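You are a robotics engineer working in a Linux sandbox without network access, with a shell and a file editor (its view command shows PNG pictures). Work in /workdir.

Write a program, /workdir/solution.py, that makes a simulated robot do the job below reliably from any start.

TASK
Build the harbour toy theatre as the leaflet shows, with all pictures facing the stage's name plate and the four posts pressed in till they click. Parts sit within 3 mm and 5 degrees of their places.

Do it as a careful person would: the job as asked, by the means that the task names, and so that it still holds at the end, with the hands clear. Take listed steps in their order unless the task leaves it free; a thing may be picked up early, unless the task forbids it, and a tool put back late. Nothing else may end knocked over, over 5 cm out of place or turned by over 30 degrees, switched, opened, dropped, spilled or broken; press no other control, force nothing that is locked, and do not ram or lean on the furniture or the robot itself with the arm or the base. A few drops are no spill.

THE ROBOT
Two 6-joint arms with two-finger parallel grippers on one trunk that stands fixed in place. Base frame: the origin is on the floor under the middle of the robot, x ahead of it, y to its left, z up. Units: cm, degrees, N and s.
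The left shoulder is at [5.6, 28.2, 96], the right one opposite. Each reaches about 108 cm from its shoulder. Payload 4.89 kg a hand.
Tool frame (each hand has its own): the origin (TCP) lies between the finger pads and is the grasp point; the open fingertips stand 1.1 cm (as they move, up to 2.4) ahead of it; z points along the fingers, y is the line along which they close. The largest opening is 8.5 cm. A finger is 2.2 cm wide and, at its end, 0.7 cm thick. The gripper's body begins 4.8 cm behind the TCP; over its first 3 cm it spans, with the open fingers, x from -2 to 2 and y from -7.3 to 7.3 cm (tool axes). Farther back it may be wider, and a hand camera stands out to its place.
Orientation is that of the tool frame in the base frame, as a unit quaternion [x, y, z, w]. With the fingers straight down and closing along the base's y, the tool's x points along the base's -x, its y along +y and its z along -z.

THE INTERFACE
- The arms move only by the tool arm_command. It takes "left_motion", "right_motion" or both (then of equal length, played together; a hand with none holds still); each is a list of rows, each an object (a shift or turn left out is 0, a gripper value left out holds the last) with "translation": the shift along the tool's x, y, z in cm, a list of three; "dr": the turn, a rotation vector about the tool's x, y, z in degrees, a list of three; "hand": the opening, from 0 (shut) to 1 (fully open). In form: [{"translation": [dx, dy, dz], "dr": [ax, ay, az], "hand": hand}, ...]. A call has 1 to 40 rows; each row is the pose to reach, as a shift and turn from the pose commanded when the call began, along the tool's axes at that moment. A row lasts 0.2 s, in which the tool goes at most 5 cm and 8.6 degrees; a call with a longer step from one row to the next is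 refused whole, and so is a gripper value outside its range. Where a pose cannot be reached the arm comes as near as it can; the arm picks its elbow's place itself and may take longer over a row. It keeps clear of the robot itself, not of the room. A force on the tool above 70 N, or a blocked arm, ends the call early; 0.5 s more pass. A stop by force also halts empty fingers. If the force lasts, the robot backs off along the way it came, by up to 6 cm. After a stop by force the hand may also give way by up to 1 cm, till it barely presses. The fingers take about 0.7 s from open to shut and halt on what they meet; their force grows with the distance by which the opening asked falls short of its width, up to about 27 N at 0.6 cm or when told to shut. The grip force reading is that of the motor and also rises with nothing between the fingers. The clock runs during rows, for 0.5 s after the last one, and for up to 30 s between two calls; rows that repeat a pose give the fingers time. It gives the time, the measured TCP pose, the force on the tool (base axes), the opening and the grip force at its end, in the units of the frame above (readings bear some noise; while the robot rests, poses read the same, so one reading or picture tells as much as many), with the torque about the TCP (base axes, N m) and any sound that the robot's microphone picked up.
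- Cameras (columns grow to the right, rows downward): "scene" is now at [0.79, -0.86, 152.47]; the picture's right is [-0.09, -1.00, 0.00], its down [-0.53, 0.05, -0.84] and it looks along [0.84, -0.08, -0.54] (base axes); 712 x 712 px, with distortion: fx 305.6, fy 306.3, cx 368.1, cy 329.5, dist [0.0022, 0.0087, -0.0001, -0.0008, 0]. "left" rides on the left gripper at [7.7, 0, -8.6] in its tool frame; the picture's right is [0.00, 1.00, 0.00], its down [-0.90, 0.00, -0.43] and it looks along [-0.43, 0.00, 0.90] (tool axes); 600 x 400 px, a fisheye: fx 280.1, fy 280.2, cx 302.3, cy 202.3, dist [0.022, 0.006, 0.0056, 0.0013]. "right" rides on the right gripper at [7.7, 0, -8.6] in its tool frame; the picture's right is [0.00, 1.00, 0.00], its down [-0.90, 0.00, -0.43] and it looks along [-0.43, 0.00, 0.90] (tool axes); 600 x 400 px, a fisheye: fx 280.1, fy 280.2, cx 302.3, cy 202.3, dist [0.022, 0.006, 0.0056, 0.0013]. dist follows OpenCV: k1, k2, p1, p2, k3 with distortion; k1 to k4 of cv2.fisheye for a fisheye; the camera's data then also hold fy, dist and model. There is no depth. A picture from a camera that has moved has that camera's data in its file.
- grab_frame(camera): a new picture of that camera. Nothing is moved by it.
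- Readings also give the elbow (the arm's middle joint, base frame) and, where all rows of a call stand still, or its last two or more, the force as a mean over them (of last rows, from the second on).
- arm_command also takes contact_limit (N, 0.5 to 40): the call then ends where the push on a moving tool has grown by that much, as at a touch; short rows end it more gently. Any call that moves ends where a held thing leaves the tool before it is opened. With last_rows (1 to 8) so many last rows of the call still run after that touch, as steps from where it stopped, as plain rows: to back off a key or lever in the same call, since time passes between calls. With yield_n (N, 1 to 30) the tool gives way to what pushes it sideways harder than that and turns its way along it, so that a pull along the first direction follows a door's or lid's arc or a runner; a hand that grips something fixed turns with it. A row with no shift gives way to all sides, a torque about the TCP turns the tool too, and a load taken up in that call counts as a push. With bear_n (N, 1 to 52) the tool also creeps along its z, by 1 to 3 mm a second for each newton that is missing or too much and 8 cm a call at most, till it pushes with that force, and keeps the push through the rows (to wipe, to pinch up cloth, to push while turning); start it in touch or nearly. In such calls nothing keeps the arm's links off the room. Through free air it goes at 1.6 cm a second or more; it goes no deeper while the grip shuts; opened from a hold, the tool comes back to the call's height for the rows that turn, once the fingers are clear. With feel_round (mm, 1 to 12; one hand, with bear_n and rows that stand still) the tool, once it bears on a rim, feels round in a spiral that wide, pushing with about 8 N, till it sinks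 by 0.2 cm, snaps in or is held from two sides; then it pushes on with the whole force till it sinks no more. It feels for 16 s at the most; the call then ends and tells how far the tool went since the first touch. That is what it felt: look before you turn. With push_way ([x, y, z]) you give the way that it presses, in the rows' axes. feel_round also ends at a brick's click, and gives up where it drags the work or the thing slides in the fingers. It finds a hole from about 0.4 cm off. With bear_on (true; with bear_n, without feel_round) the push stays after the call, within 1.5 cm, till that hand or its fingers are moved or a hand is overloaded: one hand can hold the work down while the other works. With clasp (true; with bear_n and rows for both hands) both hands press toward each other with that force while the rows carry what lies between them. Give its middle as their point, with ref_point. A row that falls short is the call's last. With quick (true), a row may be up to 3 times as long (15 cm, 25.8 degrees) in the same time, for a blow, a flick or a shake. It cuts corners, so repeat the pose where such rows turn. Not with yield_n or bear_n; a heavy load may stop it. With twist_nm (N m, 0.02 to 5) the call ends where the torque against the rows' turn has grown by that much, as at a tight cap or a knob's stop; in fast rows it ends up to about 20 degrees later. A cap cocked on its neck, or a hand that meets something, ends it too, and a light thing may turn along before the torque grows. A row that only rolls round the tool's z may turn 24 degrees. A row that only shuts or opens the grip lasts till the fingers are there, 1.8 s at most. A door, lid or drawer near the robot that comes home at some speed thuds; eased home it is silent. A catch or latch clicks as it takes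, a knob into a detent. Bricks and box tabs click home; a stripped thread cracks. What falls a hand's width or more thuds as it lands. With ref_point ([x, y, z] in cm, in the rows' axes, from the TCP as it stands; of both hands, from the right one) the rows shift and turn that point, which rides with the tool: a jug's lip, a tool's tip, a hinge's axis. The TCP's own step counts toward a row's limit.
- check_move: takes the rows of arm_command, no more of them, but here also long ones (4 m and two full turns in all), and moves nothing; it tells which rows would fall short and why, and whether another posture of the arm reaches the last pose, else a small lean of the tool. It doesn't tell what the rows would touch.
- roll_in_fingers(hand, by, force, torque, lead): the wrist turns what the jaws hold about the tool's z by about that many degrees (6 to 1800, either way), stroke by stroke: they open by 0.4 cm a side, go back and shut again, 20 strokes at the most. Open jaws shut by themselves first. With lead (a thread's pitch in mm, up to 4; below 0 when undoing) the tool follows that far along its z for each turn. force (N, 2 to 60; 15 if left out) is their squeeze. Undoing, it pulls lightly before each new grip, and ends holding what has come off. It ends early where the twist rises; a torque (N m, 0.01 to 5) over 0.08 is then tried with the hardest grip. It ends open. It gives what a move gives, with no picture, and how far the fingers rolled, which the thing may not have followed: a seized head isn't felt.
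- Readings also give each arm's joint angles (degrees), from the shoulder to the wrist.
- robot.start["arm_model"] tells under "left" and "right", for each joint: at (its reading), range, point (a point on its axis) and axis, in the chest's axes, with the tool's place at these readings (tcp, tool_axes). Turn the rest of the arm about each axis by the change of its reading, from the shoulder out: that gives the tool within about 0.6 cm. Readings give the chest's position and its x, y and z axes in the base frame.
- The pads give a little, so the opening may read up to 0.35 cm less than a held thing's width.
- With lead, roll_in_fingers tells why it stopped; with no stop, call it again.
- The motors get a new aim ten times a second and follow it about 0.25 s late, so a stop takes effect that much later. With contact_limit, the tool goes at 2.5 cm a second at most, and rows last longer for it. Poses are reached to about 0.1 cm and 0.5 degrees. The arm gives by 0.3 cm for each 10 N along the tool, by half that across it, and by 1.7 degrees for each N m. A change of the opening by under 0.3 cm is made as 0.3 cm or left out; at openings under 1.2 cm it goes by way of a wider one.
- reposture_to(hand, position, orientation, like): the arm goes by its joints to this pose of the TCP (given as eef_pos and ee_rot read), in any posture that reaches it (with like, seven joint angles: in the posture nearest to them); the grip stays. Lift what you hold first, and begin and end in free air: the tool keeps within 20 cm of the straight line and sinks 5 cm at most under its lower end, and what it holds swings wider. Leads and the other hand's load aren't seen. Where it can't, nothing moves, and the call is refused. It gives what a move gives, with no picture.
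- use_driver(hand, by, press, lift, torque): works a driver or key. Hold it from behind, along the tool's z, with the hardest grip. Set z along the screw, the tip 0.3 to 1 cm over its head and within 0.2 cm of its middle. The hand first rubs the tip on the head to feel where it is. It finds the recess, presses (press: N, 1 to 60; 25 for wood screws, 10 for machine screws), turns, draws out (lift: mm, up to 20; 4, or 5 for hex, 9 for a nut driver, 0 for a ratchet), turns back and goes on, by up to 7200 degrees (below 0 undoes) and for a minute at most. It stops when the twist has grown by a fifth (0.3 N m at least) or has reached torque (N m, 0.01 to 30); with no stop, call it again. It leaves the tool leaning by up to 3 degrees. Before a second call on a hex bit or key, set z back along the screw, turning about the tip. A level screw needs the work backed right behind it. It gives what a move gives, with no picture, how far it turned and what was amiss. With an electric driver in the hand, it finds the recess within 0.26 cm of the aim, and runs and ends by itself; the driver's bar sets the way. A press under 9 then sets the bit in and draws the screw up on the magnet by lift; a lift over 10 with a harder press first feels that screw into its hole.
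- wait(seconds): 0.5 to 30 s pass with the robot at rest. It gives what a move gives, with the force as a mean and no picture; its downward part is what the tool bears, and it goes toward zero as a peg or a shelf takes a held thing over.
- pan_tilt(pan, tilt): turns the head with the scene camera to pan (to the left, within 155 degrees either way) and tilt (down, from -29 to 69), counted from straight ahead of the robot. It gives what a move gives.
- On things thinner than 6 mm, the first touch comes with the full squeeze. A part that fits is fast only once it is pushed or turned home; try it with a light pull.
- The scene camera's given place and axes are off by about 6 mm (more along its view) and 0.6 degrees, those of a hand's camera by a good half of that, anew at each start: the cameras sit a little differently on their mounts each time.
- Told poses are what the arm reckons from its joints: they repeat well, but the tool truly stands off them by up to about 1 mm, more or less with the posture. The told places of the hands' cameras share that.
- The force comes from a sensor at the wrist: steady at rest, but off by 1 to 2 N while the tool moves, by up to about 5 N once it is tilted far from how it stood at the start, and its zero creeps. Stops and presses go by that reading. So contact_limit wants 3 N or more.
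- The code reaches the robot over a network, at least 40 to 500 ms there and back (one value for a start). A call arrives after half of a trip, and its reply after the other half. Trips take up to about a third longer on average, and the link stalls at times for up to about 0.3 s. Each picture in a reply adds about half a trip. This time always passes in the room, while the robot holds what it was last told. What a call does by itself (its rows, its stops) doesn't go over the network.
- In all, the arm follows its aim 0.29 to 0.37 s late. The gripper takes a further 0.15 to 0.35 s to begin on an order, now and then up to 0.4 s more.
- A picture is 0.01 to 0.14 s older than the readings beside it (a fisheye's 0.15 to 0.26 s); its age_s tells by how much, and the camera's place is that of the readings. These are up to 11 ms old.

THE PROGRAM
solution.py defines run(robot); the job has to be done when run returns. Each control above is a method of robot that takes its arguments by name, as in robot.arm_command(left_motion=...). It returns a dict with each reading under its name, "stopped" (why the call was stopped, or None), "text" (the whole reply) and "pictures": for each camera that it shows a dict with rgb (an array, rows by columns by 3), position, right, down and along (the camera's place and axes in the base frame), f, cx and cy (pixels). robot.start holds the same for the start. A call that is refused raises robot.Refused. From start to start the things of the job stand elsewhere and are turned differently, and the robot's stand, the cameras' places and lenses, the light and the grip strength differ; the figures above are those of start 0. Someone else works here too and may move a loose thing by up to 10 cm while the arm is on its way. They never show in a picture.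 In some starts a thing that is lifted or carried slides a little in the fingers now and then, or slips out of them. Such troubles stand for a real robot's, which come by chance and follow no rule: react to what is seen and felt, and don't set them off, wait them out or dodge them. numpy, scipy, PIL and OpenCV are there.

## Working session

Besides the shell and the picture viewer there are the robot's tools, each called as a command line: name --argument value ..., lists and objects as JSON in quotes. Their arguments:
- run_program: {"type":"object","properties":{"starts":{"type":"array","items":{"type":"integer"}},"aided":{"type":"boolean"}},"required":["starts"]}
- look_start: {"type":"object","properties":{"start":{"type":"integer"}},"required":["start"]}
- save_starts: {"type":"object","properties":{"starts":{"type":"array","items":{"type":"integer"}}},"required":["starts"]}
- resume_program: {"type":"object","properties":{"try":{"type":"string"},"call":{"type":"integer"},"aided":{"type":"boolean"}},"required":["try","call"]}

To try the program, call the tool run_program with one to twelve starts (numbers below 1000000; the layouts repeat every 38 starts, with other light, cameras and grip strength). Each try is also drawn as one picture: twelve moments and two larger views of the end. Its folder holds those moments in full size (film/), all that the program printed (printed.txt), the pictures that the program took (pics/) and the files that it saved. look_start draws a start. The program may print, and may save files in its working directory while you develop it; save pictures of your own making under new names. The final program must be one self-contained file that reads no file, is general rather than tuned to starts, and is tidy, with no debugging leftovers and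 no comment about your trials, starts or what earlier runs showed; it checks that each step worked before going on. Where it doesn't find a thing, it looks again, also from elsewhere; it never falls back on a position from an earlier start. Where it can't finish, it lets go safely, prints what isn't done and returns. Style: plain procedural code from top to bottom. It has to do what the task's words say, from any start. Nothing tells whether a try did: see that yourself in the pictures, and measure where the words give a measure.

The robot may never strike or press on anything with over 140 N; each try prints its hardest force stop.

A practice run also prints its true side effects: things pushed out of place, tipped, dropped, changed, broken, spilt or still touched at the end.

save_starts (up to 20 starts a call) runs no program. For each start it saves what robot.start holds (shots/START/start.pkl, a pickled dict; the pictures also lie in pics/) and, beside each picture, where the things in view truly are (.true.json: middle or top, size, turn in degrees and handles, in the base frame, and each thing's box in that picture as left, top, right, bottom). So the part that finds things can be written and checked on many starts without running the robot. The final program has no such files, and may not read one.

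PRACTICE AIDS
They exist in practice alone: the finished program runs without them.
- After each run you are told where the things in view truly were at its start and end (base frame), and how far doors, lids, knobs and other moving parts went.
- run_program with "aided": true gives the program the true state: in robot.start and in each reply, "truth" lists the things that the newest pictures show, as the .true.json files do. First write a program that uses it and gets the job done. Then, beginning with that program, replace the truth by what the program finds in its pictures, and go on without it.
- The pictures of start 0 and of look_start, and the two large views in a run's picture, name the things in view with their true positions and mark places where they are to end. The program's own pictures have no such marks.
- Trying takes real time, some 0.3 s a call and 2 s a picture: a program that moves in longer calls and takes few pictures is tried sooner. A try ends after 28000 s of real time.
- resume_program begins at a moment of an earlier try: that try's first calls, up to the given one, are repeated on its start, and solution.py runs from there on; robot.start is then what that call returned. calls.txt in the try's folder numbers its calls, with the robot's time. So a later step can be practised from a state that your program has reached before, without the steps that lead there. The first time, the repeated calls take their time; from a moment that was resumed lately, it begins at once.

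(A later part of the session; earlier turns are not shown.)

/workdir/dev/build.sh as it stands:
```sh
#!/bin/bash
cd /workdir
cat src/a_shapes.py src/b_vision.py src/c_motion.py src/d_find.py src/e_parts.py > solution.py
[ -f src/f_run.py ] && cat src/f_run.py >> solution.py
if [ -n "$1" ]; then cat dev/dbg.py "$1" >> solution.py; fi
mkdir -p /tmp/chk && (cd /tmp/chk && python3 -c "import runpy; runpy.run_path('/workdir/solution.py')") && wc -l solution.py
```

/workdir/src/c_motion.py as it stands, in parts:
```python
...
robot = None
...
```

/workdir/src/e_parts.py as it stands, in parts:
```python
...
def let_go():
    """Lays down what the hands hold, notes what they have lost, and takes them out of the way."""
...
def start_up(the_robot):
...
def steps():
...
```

```bash
cd /workdir && cat src/d_find.py
```

```text
# ---------------------------------------------------------------- finding things

ON_TABLE = (1.0, 1.0, 0.15, 0.15, 0.15, 3.0)
FALLEN = (1.0, 1.0, 1.0, 8.0, 8.0, 8.0)
OTHER_ARM = (0.15, 0.15, 0.15, 0.1, 0.1, 0.1)
LENS_SPREAD = np.array([0.35, 0.35, 0.35, 0.35, 0.35, 0.35, 0.6, 1.5, 1.5, 1.0])

FLATS = {
    "low wave": (wave_faces(wavy(3.85, 0.55, 1.45, 5.6), (22, 100, 90), (0.35, 1.15, 1.95), (60, 120, 108)), (-4.2, 2.6)),
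    "sailing boat": (boat_faces(), (-2.6, 8.4)),
    "high wave": (wave_faces(wavy(5.55, 0.6, 0.75, 7.0, 0.085), (25, 50, 125), (0.4, 1.2, 2.0, 2.8), (60, 80, 140)), (3.5, 2.6)),
    "harbour houses": (houses_faces(), (2.0, 5.8)),
    "lighthouse hill": (lighthouse_faces(), (-5.7, 11.3)),
    "night sky": (flat_faces([(-8.5, 15.6), (8.5, 15.6)], (42, 33, 80), [(disc(4.25, 13.2, 1.3), (185, 165, 70))]), (0, 11.2)),
}
PACKING = ["high wave", "low wave", "harbour houses", "sailing boat", "lighthouse hill", "night sky"]


def named(name):
    return next(thing for thing in scene if thing["name"] == name)


def with_load(thing):
    return [thing] + load_of(thing)


def upright(where, z):
    return pose(*where[:2, 3], z, bearing(where[:, 0]))


def refit(views, group, spread, span, step, drifts=None):
    """Fits a group from its known pose and from a search's best guess; keeps the better fit and rates it (0 to 1)."""
    start, fits = group[0]["pose"], []
    for searching, reaches in ((False, (3, 2.5, 2)), (False, (6, 4, 2.5, 2)), (True, (6, 4, 2.5, 2))):
        copies = [dict(view) for view in views]
        put(group[0], start)
        if searching:
            search(copies, group, span, step)
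        share = align(copies, [group], [spread], drifts, reaches=reaches)[0]
        fits.append(((share + resemblance(copies, group)) / 2 - 0.01 * len(fits), group[0]["pose"], copies))
    rating, best, copies = max(fits, key=lambda fit: fit[0])
    put(group[0], best)
    views[:] = copies
    return rating


def add_part(name, kind, faces, where, on, pinch, width):
    """Enters a part; it is held from above, with the fingertips at the pinch point."""
    grip = raised(fingers_down(pinch, 0), fingertips(width))
    add_thing(name, faces, on["pose"] @ where, on, kind=kind, usual=grip, thickness=width, views=[])


def lay_out_kit():
    """Enters the kit's things in the scene, at first guesses of their places."""
    add_thing("stage", stage_faces(), pose(82, -2, TABLE_Z + STAGE_HEIGHT), z=TABLE_Z + STAGE_HEIGHT)
    holder = add_thing("holder", holder_faces(), pose(86, 25, TABLE_Z, -90), z=TABLE_Z)
    for place, name in enumerate(PACKING):
        faces, (x, z) = FLATS[name]
        add_part(name, "flat", faces, pose(0, 3.5 * (place - 2.5), 0.6), holder, (x, 0, z), 0.4)
    tray = add_thing("tray", tray_faces(), pose(86, -33, TABLE_Z, -90), z=TABLE_Z)
    for n in range(4):
        add_part(f"post {n + 1}", "post", post_faces(), pose(6 * n - 9, -10, 0.4), tray, (0, 0, 11.9), 1.6)
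    for n in range(2):
        add_part(f"rail {n + 1}", "bar", bar_faces(15, HOLE_Y, NAVY), pose(4 * n - 2, 5 * n - 4.6, 0.4), tray, (0, 0, 0), 2.0)
    add_part("plain beam", "bar", bar_faces(25, HOLE_X, WOOD), pose(0, 5.4, 0.4), tray, (0, 0, 0), 2.0)
    add_part("sunburst beam", "bar", sunburst_faces(), pose(0, 10.4, 0.4), tray, (0, -0.65, 1.3), 0.4)


def survey(things):
    """Finds big things on the table with the head's camera."""
    for side in SIDES:
        park(side)
    note(robot.pan_tilt(pan=0, tilt=42))
    view = look("scene")
    for thing in things:
        turn = 90 if thing["name"] == "stage" else 45
        if search([view], with_load(thing), (25, 25, 0, 0, 0, turn), 2.0) < 0.4:
            raise Trouble(f"the {thing['name']} isn't to be seen")


def sight(views, base, drifts=None):
    """Finds the stage, holder or tray anew, in case it was moved; tells whether it showed well."""
    known = base["pose"]
    put(base, upright(known, base["z"]))
    group = [base] if base["name"] == "stage" else with_load(base)
    if refit(views, group, ON_TABLE, (12, 12, 0, 0, 0, 25), 1.2, drifts) > 0.4:
        return True
    put(base, known)
    return False


def overlook(side, base):
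    """Looks down on the stage, holder or tray, from other places too if need be."""
    for yaw, distance in ((0, 32), (40, 40), (-40, 40)):
        tool = aimed(base["pose"][:3, 3], yaw + bearing(from_shoulder(side, base["pose"][:3, 3])), distance, 8)
        travel(side, at_height(tool, max(tool[2, 3], clear_z())), 8.5)
        view = look(side)
        if sight([view], base):
            return view
    raise Trouble(f"the {base['name']} isn't where it was seen")


def spot_part(view, part):
    """Finds what a part stands in, and the part, in a view from above; tells whether they showed well."""
    if part["on"] is None:
        views = part["views"] + [view]
        rating = refit(views, [part], np.array(FALLEN) / 4, (1, 1, 1, 0, 0, 0), 0.5)
        settle(part)
        return rating > 0.35
    if not sight([view], part["on"]):
        return False
    known = part["pose"]
    if part["kind"] == "post":
        align([view], [[part]], [(0.1, 0.05, 0.03, 0.7, 0.7, 0.2)], reaches=(4, 2.5, 2))
    elif part["kind"] == "bar" and refit([view], [part], (1, 1, 0.05, 0.1, 0.1, 3), (8, 4, 0, 0, 0, 25), 0.7) < 0.4:
        put(part, known)
        return False
    return True


def look_round(point, distance):
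    """Three views of a point from different sides, with the nearer hand."""
    side = "left" if point[1] > 0 else "right"
    park(OTHER[side])
    views = []
    for lean, roll in ((5, -25), (28, 0), (5, 25)):
        tools = (aimed(point, bearing(from_shoulder(side, point)), distance + more, lean, roll, 5) for more in range(40))
        travel(side, next(tool for tool in tools if tool[2, 3] > clear_z()), 8.5)
        views.append(look(side))
    return views


def find_in(views, part, point, radius):
    """Finds a part near a point, however it lies, and rates the fit."""
    scene[:] = [thing for thing in scene if thing is not part]
    guesses = likely_poses(views, part, point, radius)
    scene.append(part)
    fits = []
    for guess in guesses:
        put(part, guess)
        share = align(views, [[part]], [FALLEN], reaches=(4, 3, 2.5, 2))[0]
        fits.append(((share + resemblance(views, [part])) / 2 - 0.02 * len(fits), part["pose"]))
    rating, best = max(fits, key=lambda fit: fit[0])
    put(part, best)
    return rating


def settle(part):
    """Chooses among a found part's like poses, and takes the measuring error out if it lies flat on the table."""
    where, middle = part["pose"], pose(*middle_of(part))
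    if part["kind"] == "post":
        where = where @ pose(yaw=bearing(where[2]))
    elif part["thickness"] == 2.0 and where[2, 2] < 0:
        where = where @ pose(z=BAR_HEIGHT, roll=180)
    put(part, where)
    up = where[2, :3]
    if up @ unit(up.round()) > np.cos(np.radians(2.5)) and heights([part]).min() < TABLE_Z + 0.3:
        put(part, where @ middle @ offsets(np.r_[0, 0, 0, np.degrees(np.cross(up.round(), up))]) @ np.linalg.inv(middle))
        put(part, raised(part["pose"], TABLE_Z - heights([part]).min()))


def find_again(part):
    """Searches for a fallen or moved part, first where it was last known and then all over the table."""
    last = np.r_[carried(part["pose"], middle_of(part))[:2], TABLE_Z + 3]
    others = [np.array([x, y, TABLE_Z + 3]) for x in (58, 88) for y in (-45, -15, 15, 45)]
    for point in [last] + sorted(others, key=lambda other: np.linalg.norm(other - last)):
        find_in(look_round(point, 36), part, point, 22)
        point = carried(part["pose"], middle_of(part))
        part["views"] = look_round(point, 26)
        if find_in(part["views"], part, point, 8) > 0.45:
            return settle(part)
    raise Trouble(f"the {part['name']} isn't to be found")


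# ---------------------------------------------------------------- bringing things within reach

def footprint(thing):
    """Points round a thing's outline on the table."""
    points = carried(thing["pose"], thing["points"])
    return points[points[:, 2] < points[:, 2].min() + 0.3][::3, :2]


def gap_to(points, thing, shift=(0, 0)):
    """The least distance of points from a thing's outline on the table; below 0 where they lie inside it."""
    local = (points - shift - thing["pose"][:2, 3]) @ thing["pose"][:2, :2]
    beyond = np.abs(local) - thing["points"].max(0)[:2]
    return (np.linalg.norm(beyond.clip(0), axis=-1) + beyond.max(-1).clip(None, 0)).min()


def slide(side, base, spot, height, goal):
    """Presses the open fingers on a spot of the stage or holder and slides it till its middle is at the goal."""
    for _ in range(4):
        point = carried(base["pose"], spot)
        point[2] = TABLE_Z + height + fingertips(8.5)
        yaw = bearing(from_shoulder(side, point) if base["name"] == "stage" else base["pose"][:, 1])
        tool = within_reach(side, raised(fingers_down(point, yaw), 4), 1.5)
        travel(side, tool, 8.5)
        before = base["pose"]
        if sight([look(side)], base) and np.abs(between(before, base["pose"])[:2]).max() < 1.5:
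            break
        overlook(side, base)
    glide(side, raised(tool, -6), contact_limit=8)
    touch = tool_of(side)
    shift = np.r_[goal - base["pose"][:2, 3], 0]
    pressed = raised(touch, -0.7)
    count = int(np.linalg.norm(shift) / 1.5) + 2
    command(side, [pressed] + [pose(*shift * (n + 1) / count) @ pressed for n in range(count)])
    put(base, pose(*(tool_of(side) - touch)[:2, 3]) @ base["pose"])
    glide(side, raised(tool_of(side), 5))
    overlook(side, base)


def work_spot(stage):
    """A place near the robot to which the stage can slide straight, clear of the holder and the tray."""
    holder, tray, outline = named("holder"), named("tray"), footprint(stage)
    spots = []
    for goal in itertools.product(np.arange(57.0, 68), np.arange(-14.0, 11)):
        shift = goal - stage["pose"][:2, 3]
        on_way = min(gap_to(outline + shift * np.linspace(0.15, 1, 10)[:, None, None], thing) for thing in (holder, tray))
        at_end = min(gap_to(outline + shift, holder, holder_pull()), gap_to(outline + shift, tray))
        spots.append((np.hypot(goal[0] - 64, goal[1] + 3) + 6 * max(1 - on_way, 0) + 4 * max(3 - at_end, 0), goal))
    return np.array(min(spots)[1])


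def holder_pull():
    """How far the holder has to come toward the left shoulder for the hand to reach its last flat."""
    holder = named("holder")
    point = carried(holder["pose"], (0, 8.75, 18.5))
    lack = 0.8 - spare_reach("left", fingers_down(point, 0))
    return max(lack, 0) * 1.05 * level(bearing(from_shoulder("left", point)) + 180)[:2]


def fetch_stage():
    stage = named("stage")
    for _ in range(3):
        goal = work_spot(stage)
        away = stage["pose"][:2, 3] - goal
        if np.linalg.norm(away) < 2.5:
            return
        toward = -unit(np.r_[away, 0]) @ stage["pose"][:3, :3]
        slide("left", stage, 2.0 * toward, STAGE_HEIGHT, goal)
    raise Trouble("the stage doesn't slide within reach")


def calibrate(side):
    """Fits the hand camera's mount and lens to views of the stage from several ways."""
    stage, views = named("stage"), []
    overlook(side, stage)
    for yaw, lean, roll, ahead in ((-85, 0, 0, 10), (-85, -20, 0, 25), (-60, 25, 0, 5), (0, 0, 30, 15), (0, 25, 0, 15),
                                   (0, 0, -30, 15), (60, 25, 0, 5), (85, -20, 0, 25), (85, 0, 0, 10)):
        tools = (aimed(stage["pose"][:3, 3], yaw - 20 * SIDES[side], away, lean, roll, ahead) for away in range(24, 60))
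        move(side, next(tool for tool in tools if tool[2, 3] > clear_z() - 1))
        views.append(look(side))
    share = align(views, [[stage]], [ON_TABLE], None, LENS_SPREAD, (10, 8, 6, 4, 2.5, 2))[0]
    if share < 0.8:
        raise Trouble(f"the {side} camera doesn't calibrate")


def plate_contrast(view, stage):
    """By how much the middle of the stage's front is paler than the bare wood at its ends."""
    def yellowness(xs):
        points = carried(stage["pose"], [(x, -7.5, z) for x in xs for z in (-0.5, -0.65, -0.8)])
        return np.median(tones(sample(view["image"], project(view, points)[None])[0])[:, 2])

    ends, middle = np.arange(6.2, 8.2, 0.2), np.arange(0, 5.3, 0.2)
    return np.mean([yellowness(sign * ends) - yellowness(sign * middle) for sign in (-1, 1)])


def find_name_plate():
    """Looks closely at the stage's near side, and turns its model so that the name plate is in front."""
    stage = named("stage")
    if stage["pose"][0, 1] < 0:
        put(stage, stage["pose"] @ pose(yaw=180))
    outward = np.clip(wrapped(bearing(-stage["pose"][:, 1]), 180), 115, 245)
    side = "left" if outward < 180 else "right"
    tool = fingers_down((0, 0, 0), outward - 180, 22)
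    tool[:3, 3] = carried(stage["pose"], (0, -7.5, 10.5)) + 13 * level(outward) - tool[:3, :3] @ CAMERA_IN_TOOL
    travel(side, tool, 8.5)
    view = look(side)
    if not sight([view], stage):
        raise Trouble("the stage isn't where it was seen")
    if plate_contrast(view, stage) < 0.15:
        put(stage, stage["pose"] @ pose(yaw=180))
    park(side)
```

```bash
cd /workdir && cat src/e_parts.py
```

```text
# ---------------------------------------------------------------- choosing a grip

def obstacles(part, radius=30.0):
    """Points on the other things near a part."""
    points = np.concatenate([carried(thing["pose"], surface(thing)) for thing in scene if thing is not part])
    return points[np.linalg.norm(points[:, :2] - carried(part["pose"], middle_of(part))[:2], axis=1) < radius]


def room(tool, points, opening, width, margin=0.0, between_fingers=False):
    """How much farther the gripper can come along its z before it meets any of the points."""
    x, y, z = ((points - tool[:3, 3]) @ tool[:3, :3]).T
    tip, aside, beyond = fingertips(width), np.abs(x) - margin, np.abs(y) - opening / 2 - margin
    finger = (beyond > -0.15) | (not between_fingers)
    zones = [finger & (aside < 1.25) & (beyond < 0.8), finger & (aside < 2.0) & (np.abs(y) < 7.4 + margin),
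             np.hypot(x, y) < 4.2 + margin, np.hypot(x - 7, y) < 3.5 + margin, np.hypot(x, y) < 7]
    return (z - np.select(zones, [tip, tip - 3.3 - 0.72 * (beyond - 1.6).clip(0), -4.6, -7, -20], -99)).min()


def table_room(tool, opening, width):
    """The same for the table."""
    tip, half = fingertips(width), opening / 2
    corners = [(x * a, y * b, c) for a, b, c in ((1.1, half + 0.7, tip), (2, half + 3.4, tip - 4.7), (2, 7.3, -4.8))
               for x in (-1, 1) for y in (-1, 1)]
    return (carried(tool, corners + [(9.5, 0, -7.5)])[:, 2].min() - TABLE_Z) / -tool[2, 2]


def pinches(part):
    """Grips across a part's thin axes that point more or less down, with the fingertips just at it, and their widths."""
    for roll, pitch in itertools.product((0,) if part["kind"] == "post" else (0, 90), range(0, 360, 15)):
        frame = pose(roll=roll) @ pose(pitch=pitch)
        local = surface(part) @ frame[:3, :3]
        if (part["pose"] @ frame)[2, 2] > -0.62:
            continue
        for x in np.arange(local[:, 0].min() + 1.0, local[:, 0].max() - 0.9, 0.8):
            band = local[np.abs(local[:, 0] - x) < 1.15]
            band = band[band[:, 2] < band[:, 2].min() + 3.0]
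            low, high = band[:, 1].min(), band[:, 1].max()
            sides = [band[(np.abs(band[:, 1] - y) < 0.1 + 0.03 * (high - low)) & (np.abs(band[:, 0] - x) < 0.5), 2]
                     for y in (low, high)]
            if high - low < 7.8 and all(len(side) for side in sides):
                grip = frame @ pose(x, (low + high) / 2, max(side.min() for side in sides) - fingertips(high - low))
                yield from ((grip @ pose(yaw=yaw), high - low) for yaw in (0, 180))


def seat_for(side, part, grip):
    """The wrist's turn at the stage with this grip, and the one of the part's like seats that suits it."""
    turns = [abs(wrist_turn(side, named("stage")["pose"] @ seat @ grip)) for seat in part["seats"]]
    best = 0 if part["kind"] == "post" and turns[0] < 155 else np.argmin(turns)
    return turns[best], part["seats"][best]


def usual_grips(side, part):
    """The grips with which this hand can place the part, the easiest first."""
    ways = [(seat_for(side, part, grip)[0], grip) for grip in (part["usual"], part["usual"] @ pose(yaw=180))]
    return [grip for turn, grip in sorted(ways, key=lambda way: way[0]) if turn < 158]


def free_spot(side):
    return np.array([59.0, named("stage")["pose"][1, 3] + 27 * SIDES[side], TABLE_Z + 30])


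def handover(side, part, grip, width):
    """The other hand's grip and the part's pose for passing it on, with the hands meeting like a V; None if there is none."""
    giver, ways = carried(grip, surface(shape(gripper_faces(width + 1), 1.0))), []
    for other in usual_grips(OTHER[side], part):
        half = np.arccos(np.clip(grip[:3, 2] @ other[:3, 2], -1, 1)) / 2
        if 20 < np.degrees(half) < 62 and room(other, giver, part["thickness"] + 2.4, part["thickness"], 0.2) > 0.3:
            downs = [(0, -SIDES[hand] * np.sin(half), -np.cos(half)) for hand in (side, OTHER[side])]
            turn = Rotation.align_vectors(downs, [grip[:3, 2], other[:3, 2]])[0].as_rotvec(degrees=True)
            for yaw in (0, -20, 20):
                where = pose(*free_spot(side), yaw) @ offsets(np.r_[0, 0, 0, turn]) @ pose(*-grip[:3, 3])
                strain = max(abs(wrist_turn(side, where @ grip)), abs(wrist_turn(OTHER[side], where @ other)), 130)
                ways += [(strain + abs(yaw) / 2, other, where)] * int(strain < 155)
    return min(ways, key=lambda way: way[0])[1:] if ways else None


def choose_grasp(part, random):
    """The best way to take a part as it lies: the hand, the grip, its width and the opening; None if there is none."""
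    others, own, plans = obstacles(part), carried(part["pose"], surface(part)), []
    deep = min(part["points"][np.abs(part["points"][:, 0] - part["usual"][0, 3]) < 1.2, 2].max()
               - carried(part["usual"], (0, 0, fingertips(part["thickness"])))[2], 6)
    usual = [(backed(part["usual"] @ pose(yaw=yaw), deep), part["thickness"]) for yaw in (0, 180)]
    for number, (grip, width) in enumerate(usual + list(pinches(part))):
        tool, most = part["pose"] @ grip, deep if number < 2 else 3.0
        for opening in (min(width + 1.4, 8.5), width + 0.6) if tool[2, 2] < -0.62 else ():
            depth = min(most, table_room(tool, opening, width), room(tool, others, opening, width),
                        room(tool, own, opening, width, 0, True))
            if depth > (0.6 * min(most, 3) if number < 2 else 0.25 if part["kind"] == "flat" and width > 1 else 0.6):
                lever = np.linalg.norm((middle_of(part) - grip[:3, 3]) @ grip[:3, :2])
                merit = min(depth, 2) - lever / 5 - width / 6 - 3 * tool[2, 2] + 0.7 * (opening - width)
                plans.append((merit + 10 * (number < 2) + random(), number < 2, backed(grip, -depth), width, opening))
                break
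    last_resort = None
    for _, is_usual, grip, width, opening in sorted(plans, key=lambda plan: -plan[0]):
        tool = part["pose"] @ grip
        for side in sorted(SIDES, key=lambda side: -SIDES[side] * tool[1, 3]):
            if abs(wrist_turn(side, tool)) < 150 and spare_reach(side, tool) > (-6 if is_usual and deep > 2 else 0.3):
                if seat_for(side, part, grip)[0] < 158 if is_usual else handover(side, part, grip, width):
                    return side, grip, width, opening
                last_resort = last_resort or (side, grip, width, opening)
    return last_resort


# ---------------------------------------------------------------- taking parts

def check_hold(side, part):
    if abs(readings[side + "_width"] - part["width"]) > 0.25 + 0.05 * part["width"]:
        raise Trouble(f"the {part['name']} isn't in the fingers")


def standoff(part, grip):
    """How far back from a grip the fingertips are just clear of the part."""
    x, _, z = carried(np.linalg.inv(grip), surface(part)).T
    return fingertips(0) - z[np.abs(x) < 1.5].min()


def close_on(side, part, grip, width):
    """Shuts the fingers on a part, and notes how they hold it."""
    grip = backed(grip, -between(part["pose"] @ grip, tool_of(side))[2])
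    advance = fingertips(width) - fingertips(readings[side + "_width"]) if readings["stopped"] else 0
    command(side, [backed(tool_of(side), advance)] * 6, 0)
    part["width"], part["grip"] = width, backed(grip, advance)
    check_hold(side, part)
    part["on"] = hands[side]
    put(part, tool_of(side) @ np.linalg.inv(part["grip"]))


def take(side, part, grip, width, opening):
    """Grips a part after a look from above and a last one from close by; tells whether it was still in place."""
    over, in_holder = standoff(part, grip), part["on"] is named("holder")
    tool = part["pose"] @ grip
    travel(side, backed(tool, np.clip((tool[2, 3] - clear_z() - 1) / tool[2, 2], over + 1.2, 28)), 3.0 if in_holder else opening)
    for close in (False, True):
        before = part["pose"]
        if close:
            move(side, backed(before @ grip, over + 1.2), contact_limit=10)
        if not spot_part(look(side), part):
            raise Trouble(f"the {part['name']} isn't where it was seen")
        if np.linalg.norm(between(before @ grip, part["pose"] @ grip) / (1, 1, 1, 6, 6, 6)) > 1.0:
            return False
    tool = within_reach(side, part["pose"] @ grip, 0.3)
    move(side, backed(tool, over + 0.8))
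    if in_holder:
        move(side, backed(tool, over - 0.8), contact_limit=8)
        set_opening(side, opening)
    glide(side, backed(tool, -0.8 * (over < 1.3)), contact_limit=5 if over < 1.3 else 8)
    if between(tool_of(side), tool)[2] > 0.5:
        raise Trouble(f"the fingers met something above the {part['name']}")
    close_on(side, part, grip, width)
    return True


def nudge(part):
    """Presses the fingertips on a part that can't be gripped where it lies, and draws it toward free table."""
    own, others = carried(part["pose"], surface(part)), obstacles(part)
    middle = carried(part["pose"], middle_of(part))
    side = "left" if middle[1] > 0 else "right"
    walls = KDTree(np.r_[others[others[:, 2] > own[:, 2].min() + 0.25], [(0, 0, 0)]])

    def merit(shift):
        gaps = [min(walls.query(own + share * shift)[0].min(), 2.5) for share in (0.33, 0.67, 1)]
        return sum(gaps) - 0.1 * np.linalg.norm((middle + shift - free_spot(side))[:2])

    shift = max((length * level(angle) for length in (2, 6) for angle in range(0, 360, 20)), key=merit)
    yaw = wrapped(bearing(part["pose"][:, 0]), bearing(from_shoulder(side, middle)), 180)
    for point in sorted(own[::5], key=lambda point: np.linalg.norm((point - middle)[:2])):
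        tool = within_reach(side, raised(fingers_down(point, yaw), 10))
        tool = backed(tool, -room(tool, own, 0, 0))
        if room(tool, others, 0, 0) > 0.3:
            travel(side, backed(tool, 2), 0)
            glide(side, backed(tool, -1), contact_limit=5)
            command(side, [pose(*shift * n / 10) @ raised(tool_of(side), -0.2) for n in range(11)])
            put(part, pose(*shift) @ part["pose"])
            return glide(side, raised(tool_of(side), 5))
    raise Trouble(f"the {part['name']} lies where the fingers can't get at it")


def floor_along(part, start, end):
    """The height at which a held part clears everything near its straight way between two points."""
    points, way = obstacles(part, 200), (end - start)[:2]
    along = ((points[:, :2] - start[:2]) @ way / max(way @ way, 1e-6)).clip(0, 1)
    size = np.linalg.norm(part["points"] - part["grip"][:3, 3], axis=1).max()
    near = np.linalg.norm(points[:, :2] - start[:2] - along[:, None] * way, axis=1) < size + 1
    return points[near, 2].max(initial=TABLE_Z) + CLEARANCE


def rise(side, part, floor):
    """Raises the held part till it is no lower than that."""
    for _ in range(2):
        if heights([part]).min() < floor - 0.5:
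            move(side, raised(tool_of(side), floor - heights([part]).min()))
    check_hold(side, part)


def lift(side, part, source):
    """Draws the held part out of where it stood; a flat leaves the holder over the low flats in front of it."""
    move(side, backed(tool_of(side), 2.0), pace=0.4)
    check_hold(side, part)
    if source is named("holder"):
        ahead = [other for other in load_of(source) if between(part["pose"], other["pose"])[1] < -1]
        rise(side, part, heights(ahead + [source]).max() + CLEARANCE)
        move(side, pose(*-12 * source["pose"][:3, 1]) @ tool_of(side))


def to_free_spot(side, part):
    spot = free_spot(side)
    rise(side, part, floor_along(part, tool_of(side)[:3, 3], spot))
    move(side, pose(*(spot - tool_of(side)[:3, 3])[:2], max(spot[2] - tool_of(side)[2, 3], 0)) @ tool_of(side))


def put_down(side, part):
    """Lays the held part on free table."""
    to_free_spot(side, part)
    lowest = min(heights([part]).min(), tool_of(side)[2, 3] - fingertips(0))
    move(side, raised(tool_of(side), TABLE_Z + 3 - lowest))
    glide(side, raised(tool_of(side), -3), contact_limit=5)
    set_opening(side, min(part["width"] + 2, 8.5))
    part["on"] = None
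    move(side, backed(tool_of(side), standoff(part, part["grip"]) + 2))


def fit_in_hand(views, side, part):
    """Fits the held part to the views; it can only have slid and turned between the pads."""
    squared, axes = tool_of(side) @ np.linalg.inv(part["grip"]), np.abs(part["grip"][:3, 1]).round()
    free = np.r_[1 - axes, axes]
    spread = 0.03 + free * np.repeat((0.4, 3.0), 3)
    put(part, squared @ offsets(between(squared, part["pose"]) * free))
    if refit(views, [part], spread, free * np.repeat((2, 20), 3), 0.4) < 0.33:
        raise Trouble(f"the {part['name']} isn't to be seen in the fingers")
    return spread


def hand_over(side, part, grip, where):
    """Passes the held part to the other hand, which takes it with the given grip."""
    other, over, opening = OTHER[side], standoff(part, grip), part["width"] + 1.5
    to_free_spot(side, part)
    move(side, where @ part["grip"])
    travel(other, backed(part["pose"] @ grip, over + 12), part["thickness"] + 2.4)
    for distance in (6, 1.5):
        check_hold(side, part)
        fit_in_hand([look(side), look(other)], side, part)
        move(other, backed(part["pose"] @ grip, over + distance))
    fit_in_hand([look(side), look(other)], side, part)
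    move(other, backed(part["pose"] @ grip, over + 0.8))
    move(other, part["pose"] @ grip, contact_limit=8)
    close_on(other, part, grip, part["thickness"])
    set_opening(side, min(opening, 8.5))
    move(side, backed(tool_of(side), 12))
    park(side)


def fetch(part, random):
    """Gets a part into a hand with its usual grip, and tells which hand that is."""
    for _ in range(8):
        source = part["on"]
        if source is None and not part["views"]:
            find_again(part)
        if source is not None and part["kind"] != "bar":
            side = "left" if part["kind"] == "flat" else "right"
            grip = usual_grips(side, part)[0] if part["kind"] == "flat" else part["usual"]
            plan = side, grip, part["thickness"], 1.5 if part["kind"] == "flat" else 3.5
        else:
            plan = choose_grasp(part, random)
        if plan is None:
            nudge(part)
        elif take(plan[0], part, *plan[1:]):
            side, grip, width = plan[:3]
            lift(side, part, source)
            if grip[2, 2] < -0.999 and abs(grip[0, 3] - part["usual"][0, 3]) < 1e-3 and seat_for(side, part, grip)[0] < 158:
                return side
            passing = handover(side, part, grip, width)
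            if passing:
                hand_over(side, part, *passing)
                return OTHER[side]
            put_down(side, part)
        else:
            continue
        part["views"] = []
    raise Trouble(f"the {part['name']} can't be gripped")


# ---------------------------------------------------------------- placing parts

def watch(side, point, facing):
    """Holds a hand's camera beside a point, as squarely to the facing as its side of the table allows."""
    def squareness(angle):
        cosine = np.cos(np.radians(angle - facing))
        return abs(cosine) + 0.1 * cosine - 0.002 * abs(abs(angle) - 115)

    angle = max(SIDES[side] * np.arange(70, 146, 5), key=squareness)
    tool = fingers_down((0, 0, 0), angle - 180, 45)
    tool[:3, 3] = np.r_[point[:2], max(clear_z() + 3, point[2] + 12)] + 30 * level(angle) - tool[:3, :3] @ CAMERA_IN_TOOL
    travel(side, tool, 8.5)


def measure(side, part):
    """Fits the stage and the held part to pictures from both hands."""
    check_hold(side, part)
    stage, views, drifts = named("stage"), [look(side), look(OTHER[side])], [np.zeros(6), OTHER_ARM]
    if not sight(views, stage, drifts):
        raise Trouble("the stage isn't where it was seen")
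    align(views, [[stage], [part]], [ON_TABLE, fit_in_hand(views, side, part)], drifts, reaches=(3, 2))


def seat_of(part):
    return named("stage")["pose"] @ part["seat"]


def tool_for(side, part, height):
    """The tool's pose that holds the part that high over its seat."""
    return raised(seat_of(part), height) @ np.linalg.solve(part["pose"], tool_of(side))


def off_seat(part):
    return between(seat_of(part), part["pose"])


def carry(side, part):
    """Brings the held part over its seat, and the other hand's camera to watch it."""
    goal = seat_of(part)
    floor = floor_along(part, tool_of(side)[:3, 3], (goal @ part["grip"])[:3, 3])
    rise(side, part, floor)
    move(side, tool_for(side, part, floor - goal[2, 3]))
    lower = heights(with_load(named("stage"))).max() + CLEARANCE
    if lower < floor - 1:
        move(side, tool_for(side, part, lower - goal[2, 3]))
    watch(OTHER[side], (goal @ part["grip"])[:3, 3], bearing(-goal[:, 1]))


def upward_force(side):
    return readings[side + "_mean force"][2]


def start_in(side, part):
    """Feeds the held part into the mouth of its seat, feeling about if it catches; tells whether it went in."""
    move(side, tool_for(side, part, part["depth"] + 0.3))
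    above, idle = pose(*(seat_of(part) - part["pose"])[:2, 3]) @ tool_of(side), np.array(readings[side + "_mean force"])
    command(side, [raised(above, -drop) for drop in (0, 0.2, 0.4, 0.55, 0.7, 0.8, 0.8, 0.8, 0.8)])
    if np.linalg.norm(readings[side + "_mean force"] - idle) > 2.5:
        pressed, axes = tool_of(side), named("stage")["pose"][:3, :2]
        path = [0.3 * min(n / 8, 1) * axes @ level(45 * n)[:2] for n in range(1, 17)] + [np.zeros(3)] * 3
        command(side, [pose(*shift) @ pressed for shift in path])
    return upward_force(side) - idle[2] < 6


def ease(side):
    """Takes back the push that the arm's give still holds."""
    for _ in range(3):
        if upward_force(side) > 4:
            command(side, [raised(tool_of(side), GIVE * upward_force(side))] * 4)


def clicked():
    return any("snap" in sound or "click" in sound for sound in sounds)


def is_seated(part):
    miss, ends = off_seat(part), np.abs(part["points"][:, 0]).max()
    return abs(miss[1]) < 0.3 and miss[2] + ends * np.radians(abs(miss[4])) < 0.6


def push_home(side, part):
    """Pushes the held part down into its seat; tells whether it is in."""
    glide(side, raised(tool_of(side), -off_seat(part)[2] - 0.2), pace=0.2)
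    if part["kind"] == "post":
        for _ in range(16):
            if not clicked() and upward_force(side) < 52:
                command(side, [raised(tool_of(side), -0.3)] * 5)
        ease(side)
        return clicked()
    ease(side)
    measure(side, part)
    return is_seated(part)


def place(side, part):
    """Sets the held part into its seat and lets go once it is in; a flat is let go narrowly, so that it stays upright."""
    measure(side, part)
    sounds.clear()
    for _ in range(4):
        move(side, tool_for(side, part, part["depth"] + 0.8), contact_limit=10)
        measure(side, part)
        if start_in(side, part) and push_home(side, part):
            break
        glide(side, raised(tool_of(side), part["depth"] + 1.5 - off_seat(part)[2]), pace=0.4)
        measure(side, part)
    else:
        raise Trouble(f"the {part['name']} doesn't go into its place")
    set_opening(side, part["width"] + 1.0)
    if part["kind"] == "flat":
        set_opening(side, part["width"] + 0.35)
    part["on"] = named("stage")
    put(part, seat_of(part))
    move(side, raised(tool_of(side), standoff(part, part["grip"]) + 2), pace=0.5)


def let_go():
    """Lays down what the hands hold, notes what they have lost, and takes them out of the way."""
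    for side in SIDES:
        for part in load_of(hands[side]):
            try:
                check_hold(side, part)
                put_down(side, part)
            except (Trouble, robot.Refused):
                put(part, pose(*part["pose"][:2, 3], TABLE_Z))
            part["on"], part["views"] = None, []
    for side in SIDES:
        set_opening(side, min(readings[side + "_width"] + 1, 8.5))
        glide(side, within_reach(side, backed(tool_of(side), 4)))
        park(side)


def install(name, seats):
    """Takes a part and sets it into a seat; after a mishap it finds the part again and starts over."""
    part, random = named(name), np.random.default_rng(0)
    part.update(seats=seats, depth=POST_LENGTH - PEG_LENGTH - seats[0][2, 3] if part["kind"] == "bar" else PEG_LENGTH)
    for attempt in range(6):
        try:
            side = fetch(part, lambda: 0.2 * attempt * random.normal())
            part["seat"] = seat_for(side, part, part["grip"])[1]
            carry(side, part)
            return place(side, part)
        except (Trouble, robot.Refused) as trouble:
            if part["on"] is named("stage"):
                return let_go()
            print(f"{trouble}; trying the {name} again")
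            let_go()
            part["views"] = []
            if attempt > 1:
                part["on"] = None
            elif part["on"] is not None and not spot_part(overlook("left" if part["kind"] == "flat" else "right", part["on"]), part):
                part["on"] = None
    raise Trouble(f"the {name} can't be set in its place")


def straighten(name):
    """Stands a tall flat upright in its slot again, by closing the fingers loosely round its top."""
    flat = named(name)
    grip = usual_grips("left", flat)[0]
    tool = backed(flat["pose"] @ grip, standoff(flat, grip) - 1.2)
    travel("left", backed(tool, 2.5), flat["thickness"] + 0.125 * flat["points"][:, 2].max())
    glide("left", tool, contact_limit=5)
    set_opening("left", flat["thickness"] + 0.35)
    move("left", backed(tool, 4), pace=0.5)


# ---------------------------------------------------------------- the job

def start_up(the_robot):
    global robot
    robot = the_robot
    note(robot.start)
    lay_out_kit()
    survey([named(name) for name in ("holder", "tray", "stage")])
    view = overlook("right", named("tray"))
    for part in load_of(named("tray"))[4:]:
        spot_part(view, part)
    park("right")
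    overlook("left", named("holder"))
    overlook("left", named("stage"))
    fetch_stage()
    for side in SIDES:
        calibrate(side)
        park(side)
    find_name_plate()


def pull_holder():
    holder = named("holder")
    holder["home"] = holder["pose"][:2, 3]
    for _ in range(3):
        pull = holder_pull()
        if np.linalg.norm(pull) < 0.3:
            return
        slide("left", holder, (0, -4, 0), 1.9, holder["pose"][:2, 3] + pull + 0.7 * unit(pull))


def return_holder():
    holder = named("holder")
    for _ in range(3):
        if np.linalg.norm(holder["home"] - holder["pose"][:2, 3]) < 1.5:
            return
        slide("left", holder, (0, 0, 0), 1.9, holder["home"])


def steps():
    stage, tray = named("stage"), named("tray")
    out = [(install, name, [pose(0, (slot - 2.5) * SLOT_PITCH, -SLOT_DEPTH)]) for slot, name in enumerate(FLATS)]
    out.insert(4, (pull_holder,))
    out += [(return_holder,), (park, "left")]
    holes = sorted(itertools.product((-HOLE_X, HOLE_X), (-HOLE_Y, HOLE_Y)),
                   key=lambda hole: -np.linalg.norm(carried(stage["pose"], (*hole, 0)) - tray["pose"][:3, 3]))
    out += [(install, f"post {n + 1}", [pose(x, y, -PEG_LENGTH, yaw + 180 * (x > 0)) for yaw in (0, 180)])
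            for n, (x, y) in enumerate(holes)]
    out += [(park, "right")] + [(straighten, name) for name in ("sailing boat", "lighthouse hill", "night sky")] + [(park, "left")]
    out += [(install, f"rail {n + 1}", [pose(x, 0, POST_BODY, yaw) for yaw in (90, -90)]) for n, x in enumerate((-HOLE_X, HOLE_X))]
    out += [(install, "sunburst beam", [pose(0, -HOLE_Y, POST_BODY + BAR_HEIGHT)]),
            (install, "plain beam", [pose(0, HOLE_Y, POST_BODY + BAR_HEIGHT, yaw) for yaw in (0, 180)])]
    return out + [(park, "left"), (park, "right")]
```

```bash
cd /workdir && for f in dev/dbg.py dev/x1.py dev/res.sh dev/rep.py dev/lean.py dev/off.py dev/t12.py dev/t8.py; do echo "#### $f"; cat $f; done; ls runs
```

```text
#### dev/dbg.py


# ======================= development wrapper =======================
import pickle as _pk, time as _tm, os as _os, traceback as _tb
np.set_printoptions(suppress=True,precision=2,linewidth=220)
_D={'n':0,'truth':{}}
_os.makedirs('v',exist_ok=True); _os.makedirs('ck',exist_ok=True)
_L=open('log.txt','w')
def L(*a): print(f"[{_D['n']:3d}]",*a,file=_L,flush=True)
def P(*a): L(*a); print(f"[{_D['n']:3d}]",*a)
def _e(M): return np.r_[M[:3,3],Rotation.from_matrix(M[:3,:3]).as_euler('ZYX',degrees=True)]
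def _truth(ts):
    if isinstance(ts,dict): ts=ts.get('things',[])
    if not ts: return
    _D['now']=ts
    ts=_D['now']=[t for t in ts if 'tilt' in t]
    for t in ts:
        old=_D['truth'].setdefault(t['name'],[]); c=np.array(t['centre'])
        d=min([np.linalg.norm(c-np.array(o['centre']))+abs(t['tilt']-o['tilt'])/10 for o in old] or [0])
        inhand=min(np.linalg.norm(c-tool_of(s)[:3,3]) if readings.get(s+'_width',9)<2.2 else 99 for s in SIDES)<11
        if d>1.0 and not inhand and not any(x['on'] is hands[s] and _tn(x) in t['name'] and np.linalg.norm(c-_centre(x))<3 for x in scene for s in SIDES): L('TRUTHMOVE',t['name'],t['centre'],t['yaw'],t['tilt'],'by',round(d,1))
        old.append(t); del old[:-(4 if 'post' in t['name'] else 2 if 'rail' in t['name'] else 1)]
_TN={'post':'post','rail':'rail','plai':'plain','sunb':'sunburst','low ':'low wave','high':'high wave','sail':'sailing','harb':'harbour','ligh':'lighthouse','nigh':'night','stag':'stage','hold':'holder','tray':'tray'}
def _tn(t): return _TN[t['name'][:4]]
def _centre(t): return carried(t['pose'],(t['points'].min(0)+t['points'].max(0))/2)
def _true(t):
    c=[x for x in _D.get('now') or [] if _tn(t) in x['name']]
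    return min(c,key=lambda x:np.linalg.norm(_centre(t)-x['centre'])) if c else None
def _held(out):
    o=''
    for s in SIDES:
        for t in scene:
            if t['on'] is hands[s] and s+'_eef_pos' in out and _true(t):
                T=pose(*out[s+'_eef_pos']); T[:3,:3]=Rotation.from_quat(out[s+'_ee_rot']).as_matrix()
                M=T@np.linalg.solve(tool_of(s),t['pose']); c=carried(M,(t['points'].min(0)+t['points'].max(0))/2)
                o+=f" HELD {((np.array(_true(t)['centre'])-c)@M[:3,:3]).round(1)} tilt {_true(t)['tilt']}"
    return o
class _Rec:
    def __init__(s,r): s.r=r; s.start=r.start; s.Refused=r.Refused
    def __getattr__(s,k):
        def f(**kw):
            _D['n']+=1; out=getattr(s.r,k)(**kw)
            _truth(out.get('truth') or [])
            if k!='grab_frame':
                h='right' if 'right_motion' in kw else 'left'
                extra=[l for l in out['text'].split('\n') if not l.startswith(('left_','right_','time:','chest','head pan','left joints allow','right joints allow','stopped in'))]
                o={a:b for a,b in kw.items() if 'motion' not in a}
                if k!='arm_command' or o or extra or out['stopped'] or _D.get('all'):
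                    L(k,h[0],o,out.get(h+'_eef_pos'),'F',out.get(h+'_mean force',out.get(h+'_wrist_force')),'w',out.get(h+'_width'),(out['stopped'] or '')[:75],' | '.join(extra)[:400],_held(out),'t',out.get('time'))
            return out
        return f
def _state():
    return {'scene':scene,'lenses':lenses,'hands':hands,'readings':{k:v for k,v in readings.items() if k not in('pictures',)},'n':_D['n']}
def checkpoint(tag,extra=None):
    _pk.dump({**_state(),'extra':extra},open(f"ck/{_D['n']:03d}_{tag.replace(' ','_')}.pkl",'wb')); L('CHECKPOINT',tag,'time',readings.get('time'),'cpu',round(_tm.process_time()))
def restore(path,the_robot):
    global robot
    lay_out_kit(); M={t['name']:t for t in scene}
    S=_pk.load(open(path,'rb')); scene[:]=S['scene']
    for t in scene: t.update({k:M[t['name']][k] for k in ('faces','points','spans','skin')})
    lenses.update(S['lenses']); hands.update(S['hands']); readings.update(S['readings']); _D['n']=S['n']; robot=_Rec(the_robot)
    return S['extra']
_look=look
def look(name):
    v=_look(name); v['n']=_D['n']
    light=lambda t:{k:(x if k!='on' else (x or {}).get('name','hand' if x else None)) for k,x in t.items() if k not in('faces','points','spans','skin','views')}
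    _pk.dump({'name':name,'picture':v['picture'],'readings':_state()['readings'],'truth':_D.get('now'),'lenses':lenses,'scene':[light(t) for t in scene]},open(f"v/{_D['n']:03d}.pkl",'wb'))
    return v
def _wrap(name,show):
    f=globals()[name]
    def g(*a,**k):
        r=f(*a,**k); L(name,str(show(r,*a,**k)).replace("array","")); return r
    globals()[name]=g
_search=search
def search(views,group,span,step):
    r=_search(views,group,span,step)
    if np.any(span): L('search',group[0]['name'],round(float(r),2),_e(group[0]['pose']))
    return r
_wrap('align',lambda r,views,groups,*a,**k:([v['n'] for v in views],[(g[0]['name'],_e(g[0]['pose'])) for g in groups],r))
#### dev/x1.py
RESUME=None
_D['all']=1
_wrap('refit',lambda r,views,group,*a:('REFIT',group[0]['name'],round(float(r),2),[v['n'] for v in views]))
_wrap('work_spot',lambda r,s:r)
_wrap('plate_contrast',lambda r,v,s:(round(float(r),3),v['n']))
_wrap('measure',lambda r,side,part:('MEAS',part['name'],'off',off_seat(part),'inhand',between(tool_of(side)@np.linalg.inv(part['grip']),part['pose'])))
for _n in ('start_in','push_home'): _wrap(_n,lambda r,side,part:(bool(r),part['name'],'off',off_seat(part),'F',readings[side+'_mean force']))
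_place=place
def place(side,part):
    _place(side,part); look(side); look(OTHER[side]); L('PLACED',part['name'])
def run(r):
    try:
        first=0
        if RESUME: first=restore(RESUME,r)
        else:
            start_up(_Rec(r)); P('stage',_e(named('stage')['pose'])[:4])
        for i,(f,*a) in list(enumerate(steps()))[first:]:
            checkpoint(f'{i}_{f.__name__}',i); f(*a)
        P('DONE')
    except Exception as e: L(_tb.format_exc()); P(repr(e)[:200]); look('scene'); look('left'); look('right')
#### dev/res.sh
#!/bin/bash
# usage: res.sh <try> <call> [x-file]   builds a debug solution that resumes from that checkpoint
cd /workdir
f=$(ls runs/$1/ck/$(printf %03d $2)_* | tail -1)
sed "s#^RESUME=None#RESUME='/workdir/$f'#" ${3:-dev/x1.py} > dev/_x.py
dev/build.sh dev/_x.py; echo $f
#### dev/rep.py
import sys,re,glob,numpy as np
np.set_printoptions(suppress=True,precision=2,linewidth=200)
for f in sorted(glob.glob(f'runs/{sys.argv[1]}_*/log.txt'),key=lambda f:int(re.search(r'start(\d+)',f)[1])):
    print(f); seen={}; tries={}
    for l in open(f):
        m=re.search(r"\[\s*(\d+)\] measure \('MEAS', '(.*?)', 'off', \(\[(.*?)\]\), 'inhand', \(\[(.*?)\]\)",l)
        if m:
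            ih=np.array(m[4].split(','),float); p=seen.get(m[2],np.zeros(6)); seen[m[2]]=ih
            if np.abs(ih-p)[[0,2]].max()>.45 or abs(ih-p)[4]>2: print('  ',m[1],m[2],'inhand',ih,'off',m[3])
        m=re.search(r"\] (start_in|push_home) \((\w+), '(.*?)'",l)
        if m and m[2]=='False': print('  ',l.strip()[:150])
        if 'stopped in' in l and 'left the tool' in l and 'w 8.5' not in l or 'thud' in l or 'Trouble(' in l and l[0]=='[': print('  ',l.strip()[:170])
#### dev/lean.py
import pickle,glob,sys,re,numpy as np
np.set_printoptions(suppress=True,precision=2,linewidth=200)
names=['low wave','sailing','high wave','harbour','lighthouse','night']
for run in sys.argv[1:]:
    cks={int(f.split('/')[-1][:3]):f.split('/')[-1][4:-4] for f in glob.glob(f'runs/{run}/ck/*')}
    last={}; print(run)
    for f in sorted(glob.glob(f'runs/{run}/v/*.pkl')):
        D=pickle.load(open(f,'rb')); T=D['truth'] or []; n=int(f[-7:-4])
        st=[t for t in T if 'stage' in t['name']]
        if not st: continue
        st=st[0]; a=np.radians(st['yaw']); R=np.array([[np.cos(a),np.sin(a)],[-np.sin(a),np.cos(a)]])
        on={t['name']:t['on'] for t in D['scene']}
        for i,nm in enumerate(names):
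            t=[t for t in T if nm in t['name']]
            if t and [v for k,v in on.items() if nm in k][0]=='stage':
                d=R@(np.array(t[0]['centre'][:2])-st['centre'][:2])-(0,(i-2.5)*2.1); k=t[0]['tilt']
                if nm not in last and k>0 or nm in last and abs(k-last[nm])>=1: print('  ',n,cks[max(c for c in cks if c<=n)],nm,'tilt',k,'off',d)
                last[nm]=k
#### dev/off.py
# offline access to the real sources plus recorded looks
import sys,pickle,json,time,glob,os
for _f in ('a_shapes','b_vision','c_motion','d_find','e_parts'): exec(open(f'/workdir/src/{_f}.py').read())
_c=open('/workdir/dev/core.py').read()
exec(_c[_c.index('np.set_printoptions'):_c.index("FL={")]); exec(_c[_c.index('def ortho'):])
def E(M): return np.r_[M[:3,3],Rotation.from_matrix(M[:3,:3]).as_euler('ZYX',degrees=True)]
def load(run,n,setscene=True):
    D=pickle.load(open(f'/workdir/runs/{run}/v/{n:03d}.pkl','rb'))
    lenses.update(D['lenses']); readings.update(D['readings'])
    for s in SIDES:
        t=pose(*readings[s+'_eef_pos']); t[:3,:3]=Rotation.from_quat(readings[s+'_ee_rot']).as_matrix(); hands[s]['pose']=t
    if setscene:
        scene.clear(); lay_out_kit()
        for t in D['scene']:
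            m=[x for x in scene if x['name']==t['name']]
            if m: m[0].update({k:v for k,v in t.items() if k not in('on','from')})
        for t in D['scene']:
            m=[x for x in scene if x['name']==t['name']]
            if m: m[0]['on']=None if t['on'] is None else hands['left' if t.get('kind')=='flat' else 'right'] if t['on']=='hand' else named(t['on'])
    g=[{**shape(gripper_faces(readings[s+'_width']),10),'pose':tool_of(s)} for s in SIDES]
    v=make_view(D['name'],D['picture'],g); v['n']=n
    return v
TN={'post':'post','rail':'rail','plain':'plain','sunb':'sunburst','low ':'low wave','high':'high wave','sail':'sailing','harb':'harbour','ligh':'lighthouse','nigh':'night','stag':'stage','hold':'holder','tray':'tray'}
def centre(t): return carried(t['pose'],(t['points'].min(0)+t['points'].max(0))/2)
def truth(run,n,t):
    D=pickle.load(open(f'/workdir/runs/{run}/v/{n:03d}.pkl','rb')); key=[v for k,v in TN.items() if t['name'].startswith(k)][0]
    c=[x for x in D['truth'] or [] if key in x['name']]
    return min(c,key=lambda x:np.linalg.norm(centre(t)-x['centre'])) if c else None
def pair(run,n):
    a=load(run,n-1); b=load(run,n); part=[t for t in scene if t['on'] is hands[a['name']]][0]; return a,b,part
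#### dev/t12.py
exec(open('/workdir/dev/off.py').read())
for run,ns,name in (('018_start8',(140,141),'high wave'),('018_start5',(371,372),'rail 1'),('019_start15',(385,386),'rail 1'),('019_start18',(429,430),'sunburst beam')):
    views=[load(run,n) for n in ns]; part=named(name); part['on']=None; t=time.time()
    r=find_in(views,part,centre(part),22); settle(part)
    print(run,round(float(r),2),centre(part),E(part['pose'])[3:],{k:v for k,v in (truth(run,ns[-1],part) or {}).items() if k in('centre','yaw','tilt')},round(time.time()-t,1))
    part['seats']=[pose()]; t=time.time(); p=choose_grasp(part,lambda:0); print('   ',p and (p[0],E(p[1]),p[2:],E(part['pose']@p[1])),round(time.time()-t,1))
#### dev/t8.py
exec(open('/workdir/dev/off.py').read())
import re
run=sys.argv[1]
_r=refit
def refit(views,group,*a):
    r=_r(views,group,*a); R.append((group[0]['name'],r,resemblance(views,group))); return r
def look(name): return Q.pop(0)
for l in open(f'/workdir/runs/{run}/log.txt'):
    m=re.search(r"\[\s*(\d+)\] measure \('MEAS', '(.*?)', 'off', \(\[(.*?)\]\)",l)
    if m:
        a,b,part=pair(run,int(m[1])); Q=[a,b]; R=[]; t=time.time()
        try: measure(a['name'],part)
        except Trouble as e: print(e)
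        d=off_seat(part)-np.array(m[3].split(','),float)
        print(m[1],m[2][:10].ljust(10),'diff',d,[(n[:5],round(float(r),2),round(float(c),2)) for n,r,c in R],round(time.time()-t,1))
003_start9
004_start0
005_start0
006_start1
007_start16
008_start16
009_start0
009_start2
010_start0
011_start0
012_start0
013_start0
013_start2
014_start2
015_start2
016_start2
017_start2
018_start0
018_start1
018_start3
018_start4
018_start5
018_start6
018_start7
018_start8
019_start10
019_start11
019_start12
019_start13
019_start14
019_start15
019_start16
019_start17
019_start18
019_start19
019_start20
019_start9
```

```bash
cd /workdir && cat > src/f_run.py <<'EOF'



def run(robot):
    left = ["the whole theatre"]
    try:
        start_up(robot)
        plan = steps()
        for number, (step, *arguments) in enumerate(plan):
            left = [rest[1] for rest in plan[number:] if rest[0] is install]
            step(*arguments)
        print("The theatre is built.")
    except (Trouble, robot.Refused) as trouble:
        print(f"Stopped because {trouble}. Not done: {', '.join(left)}.")
        try:
            let_go()
        except (Trouble, robot.Refused) as trouble:
            print(f"The hands aren't parked: {trouble}.")
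EOF
dev/build.sh dev/x1.py
```

```text
1665 solution.py
```

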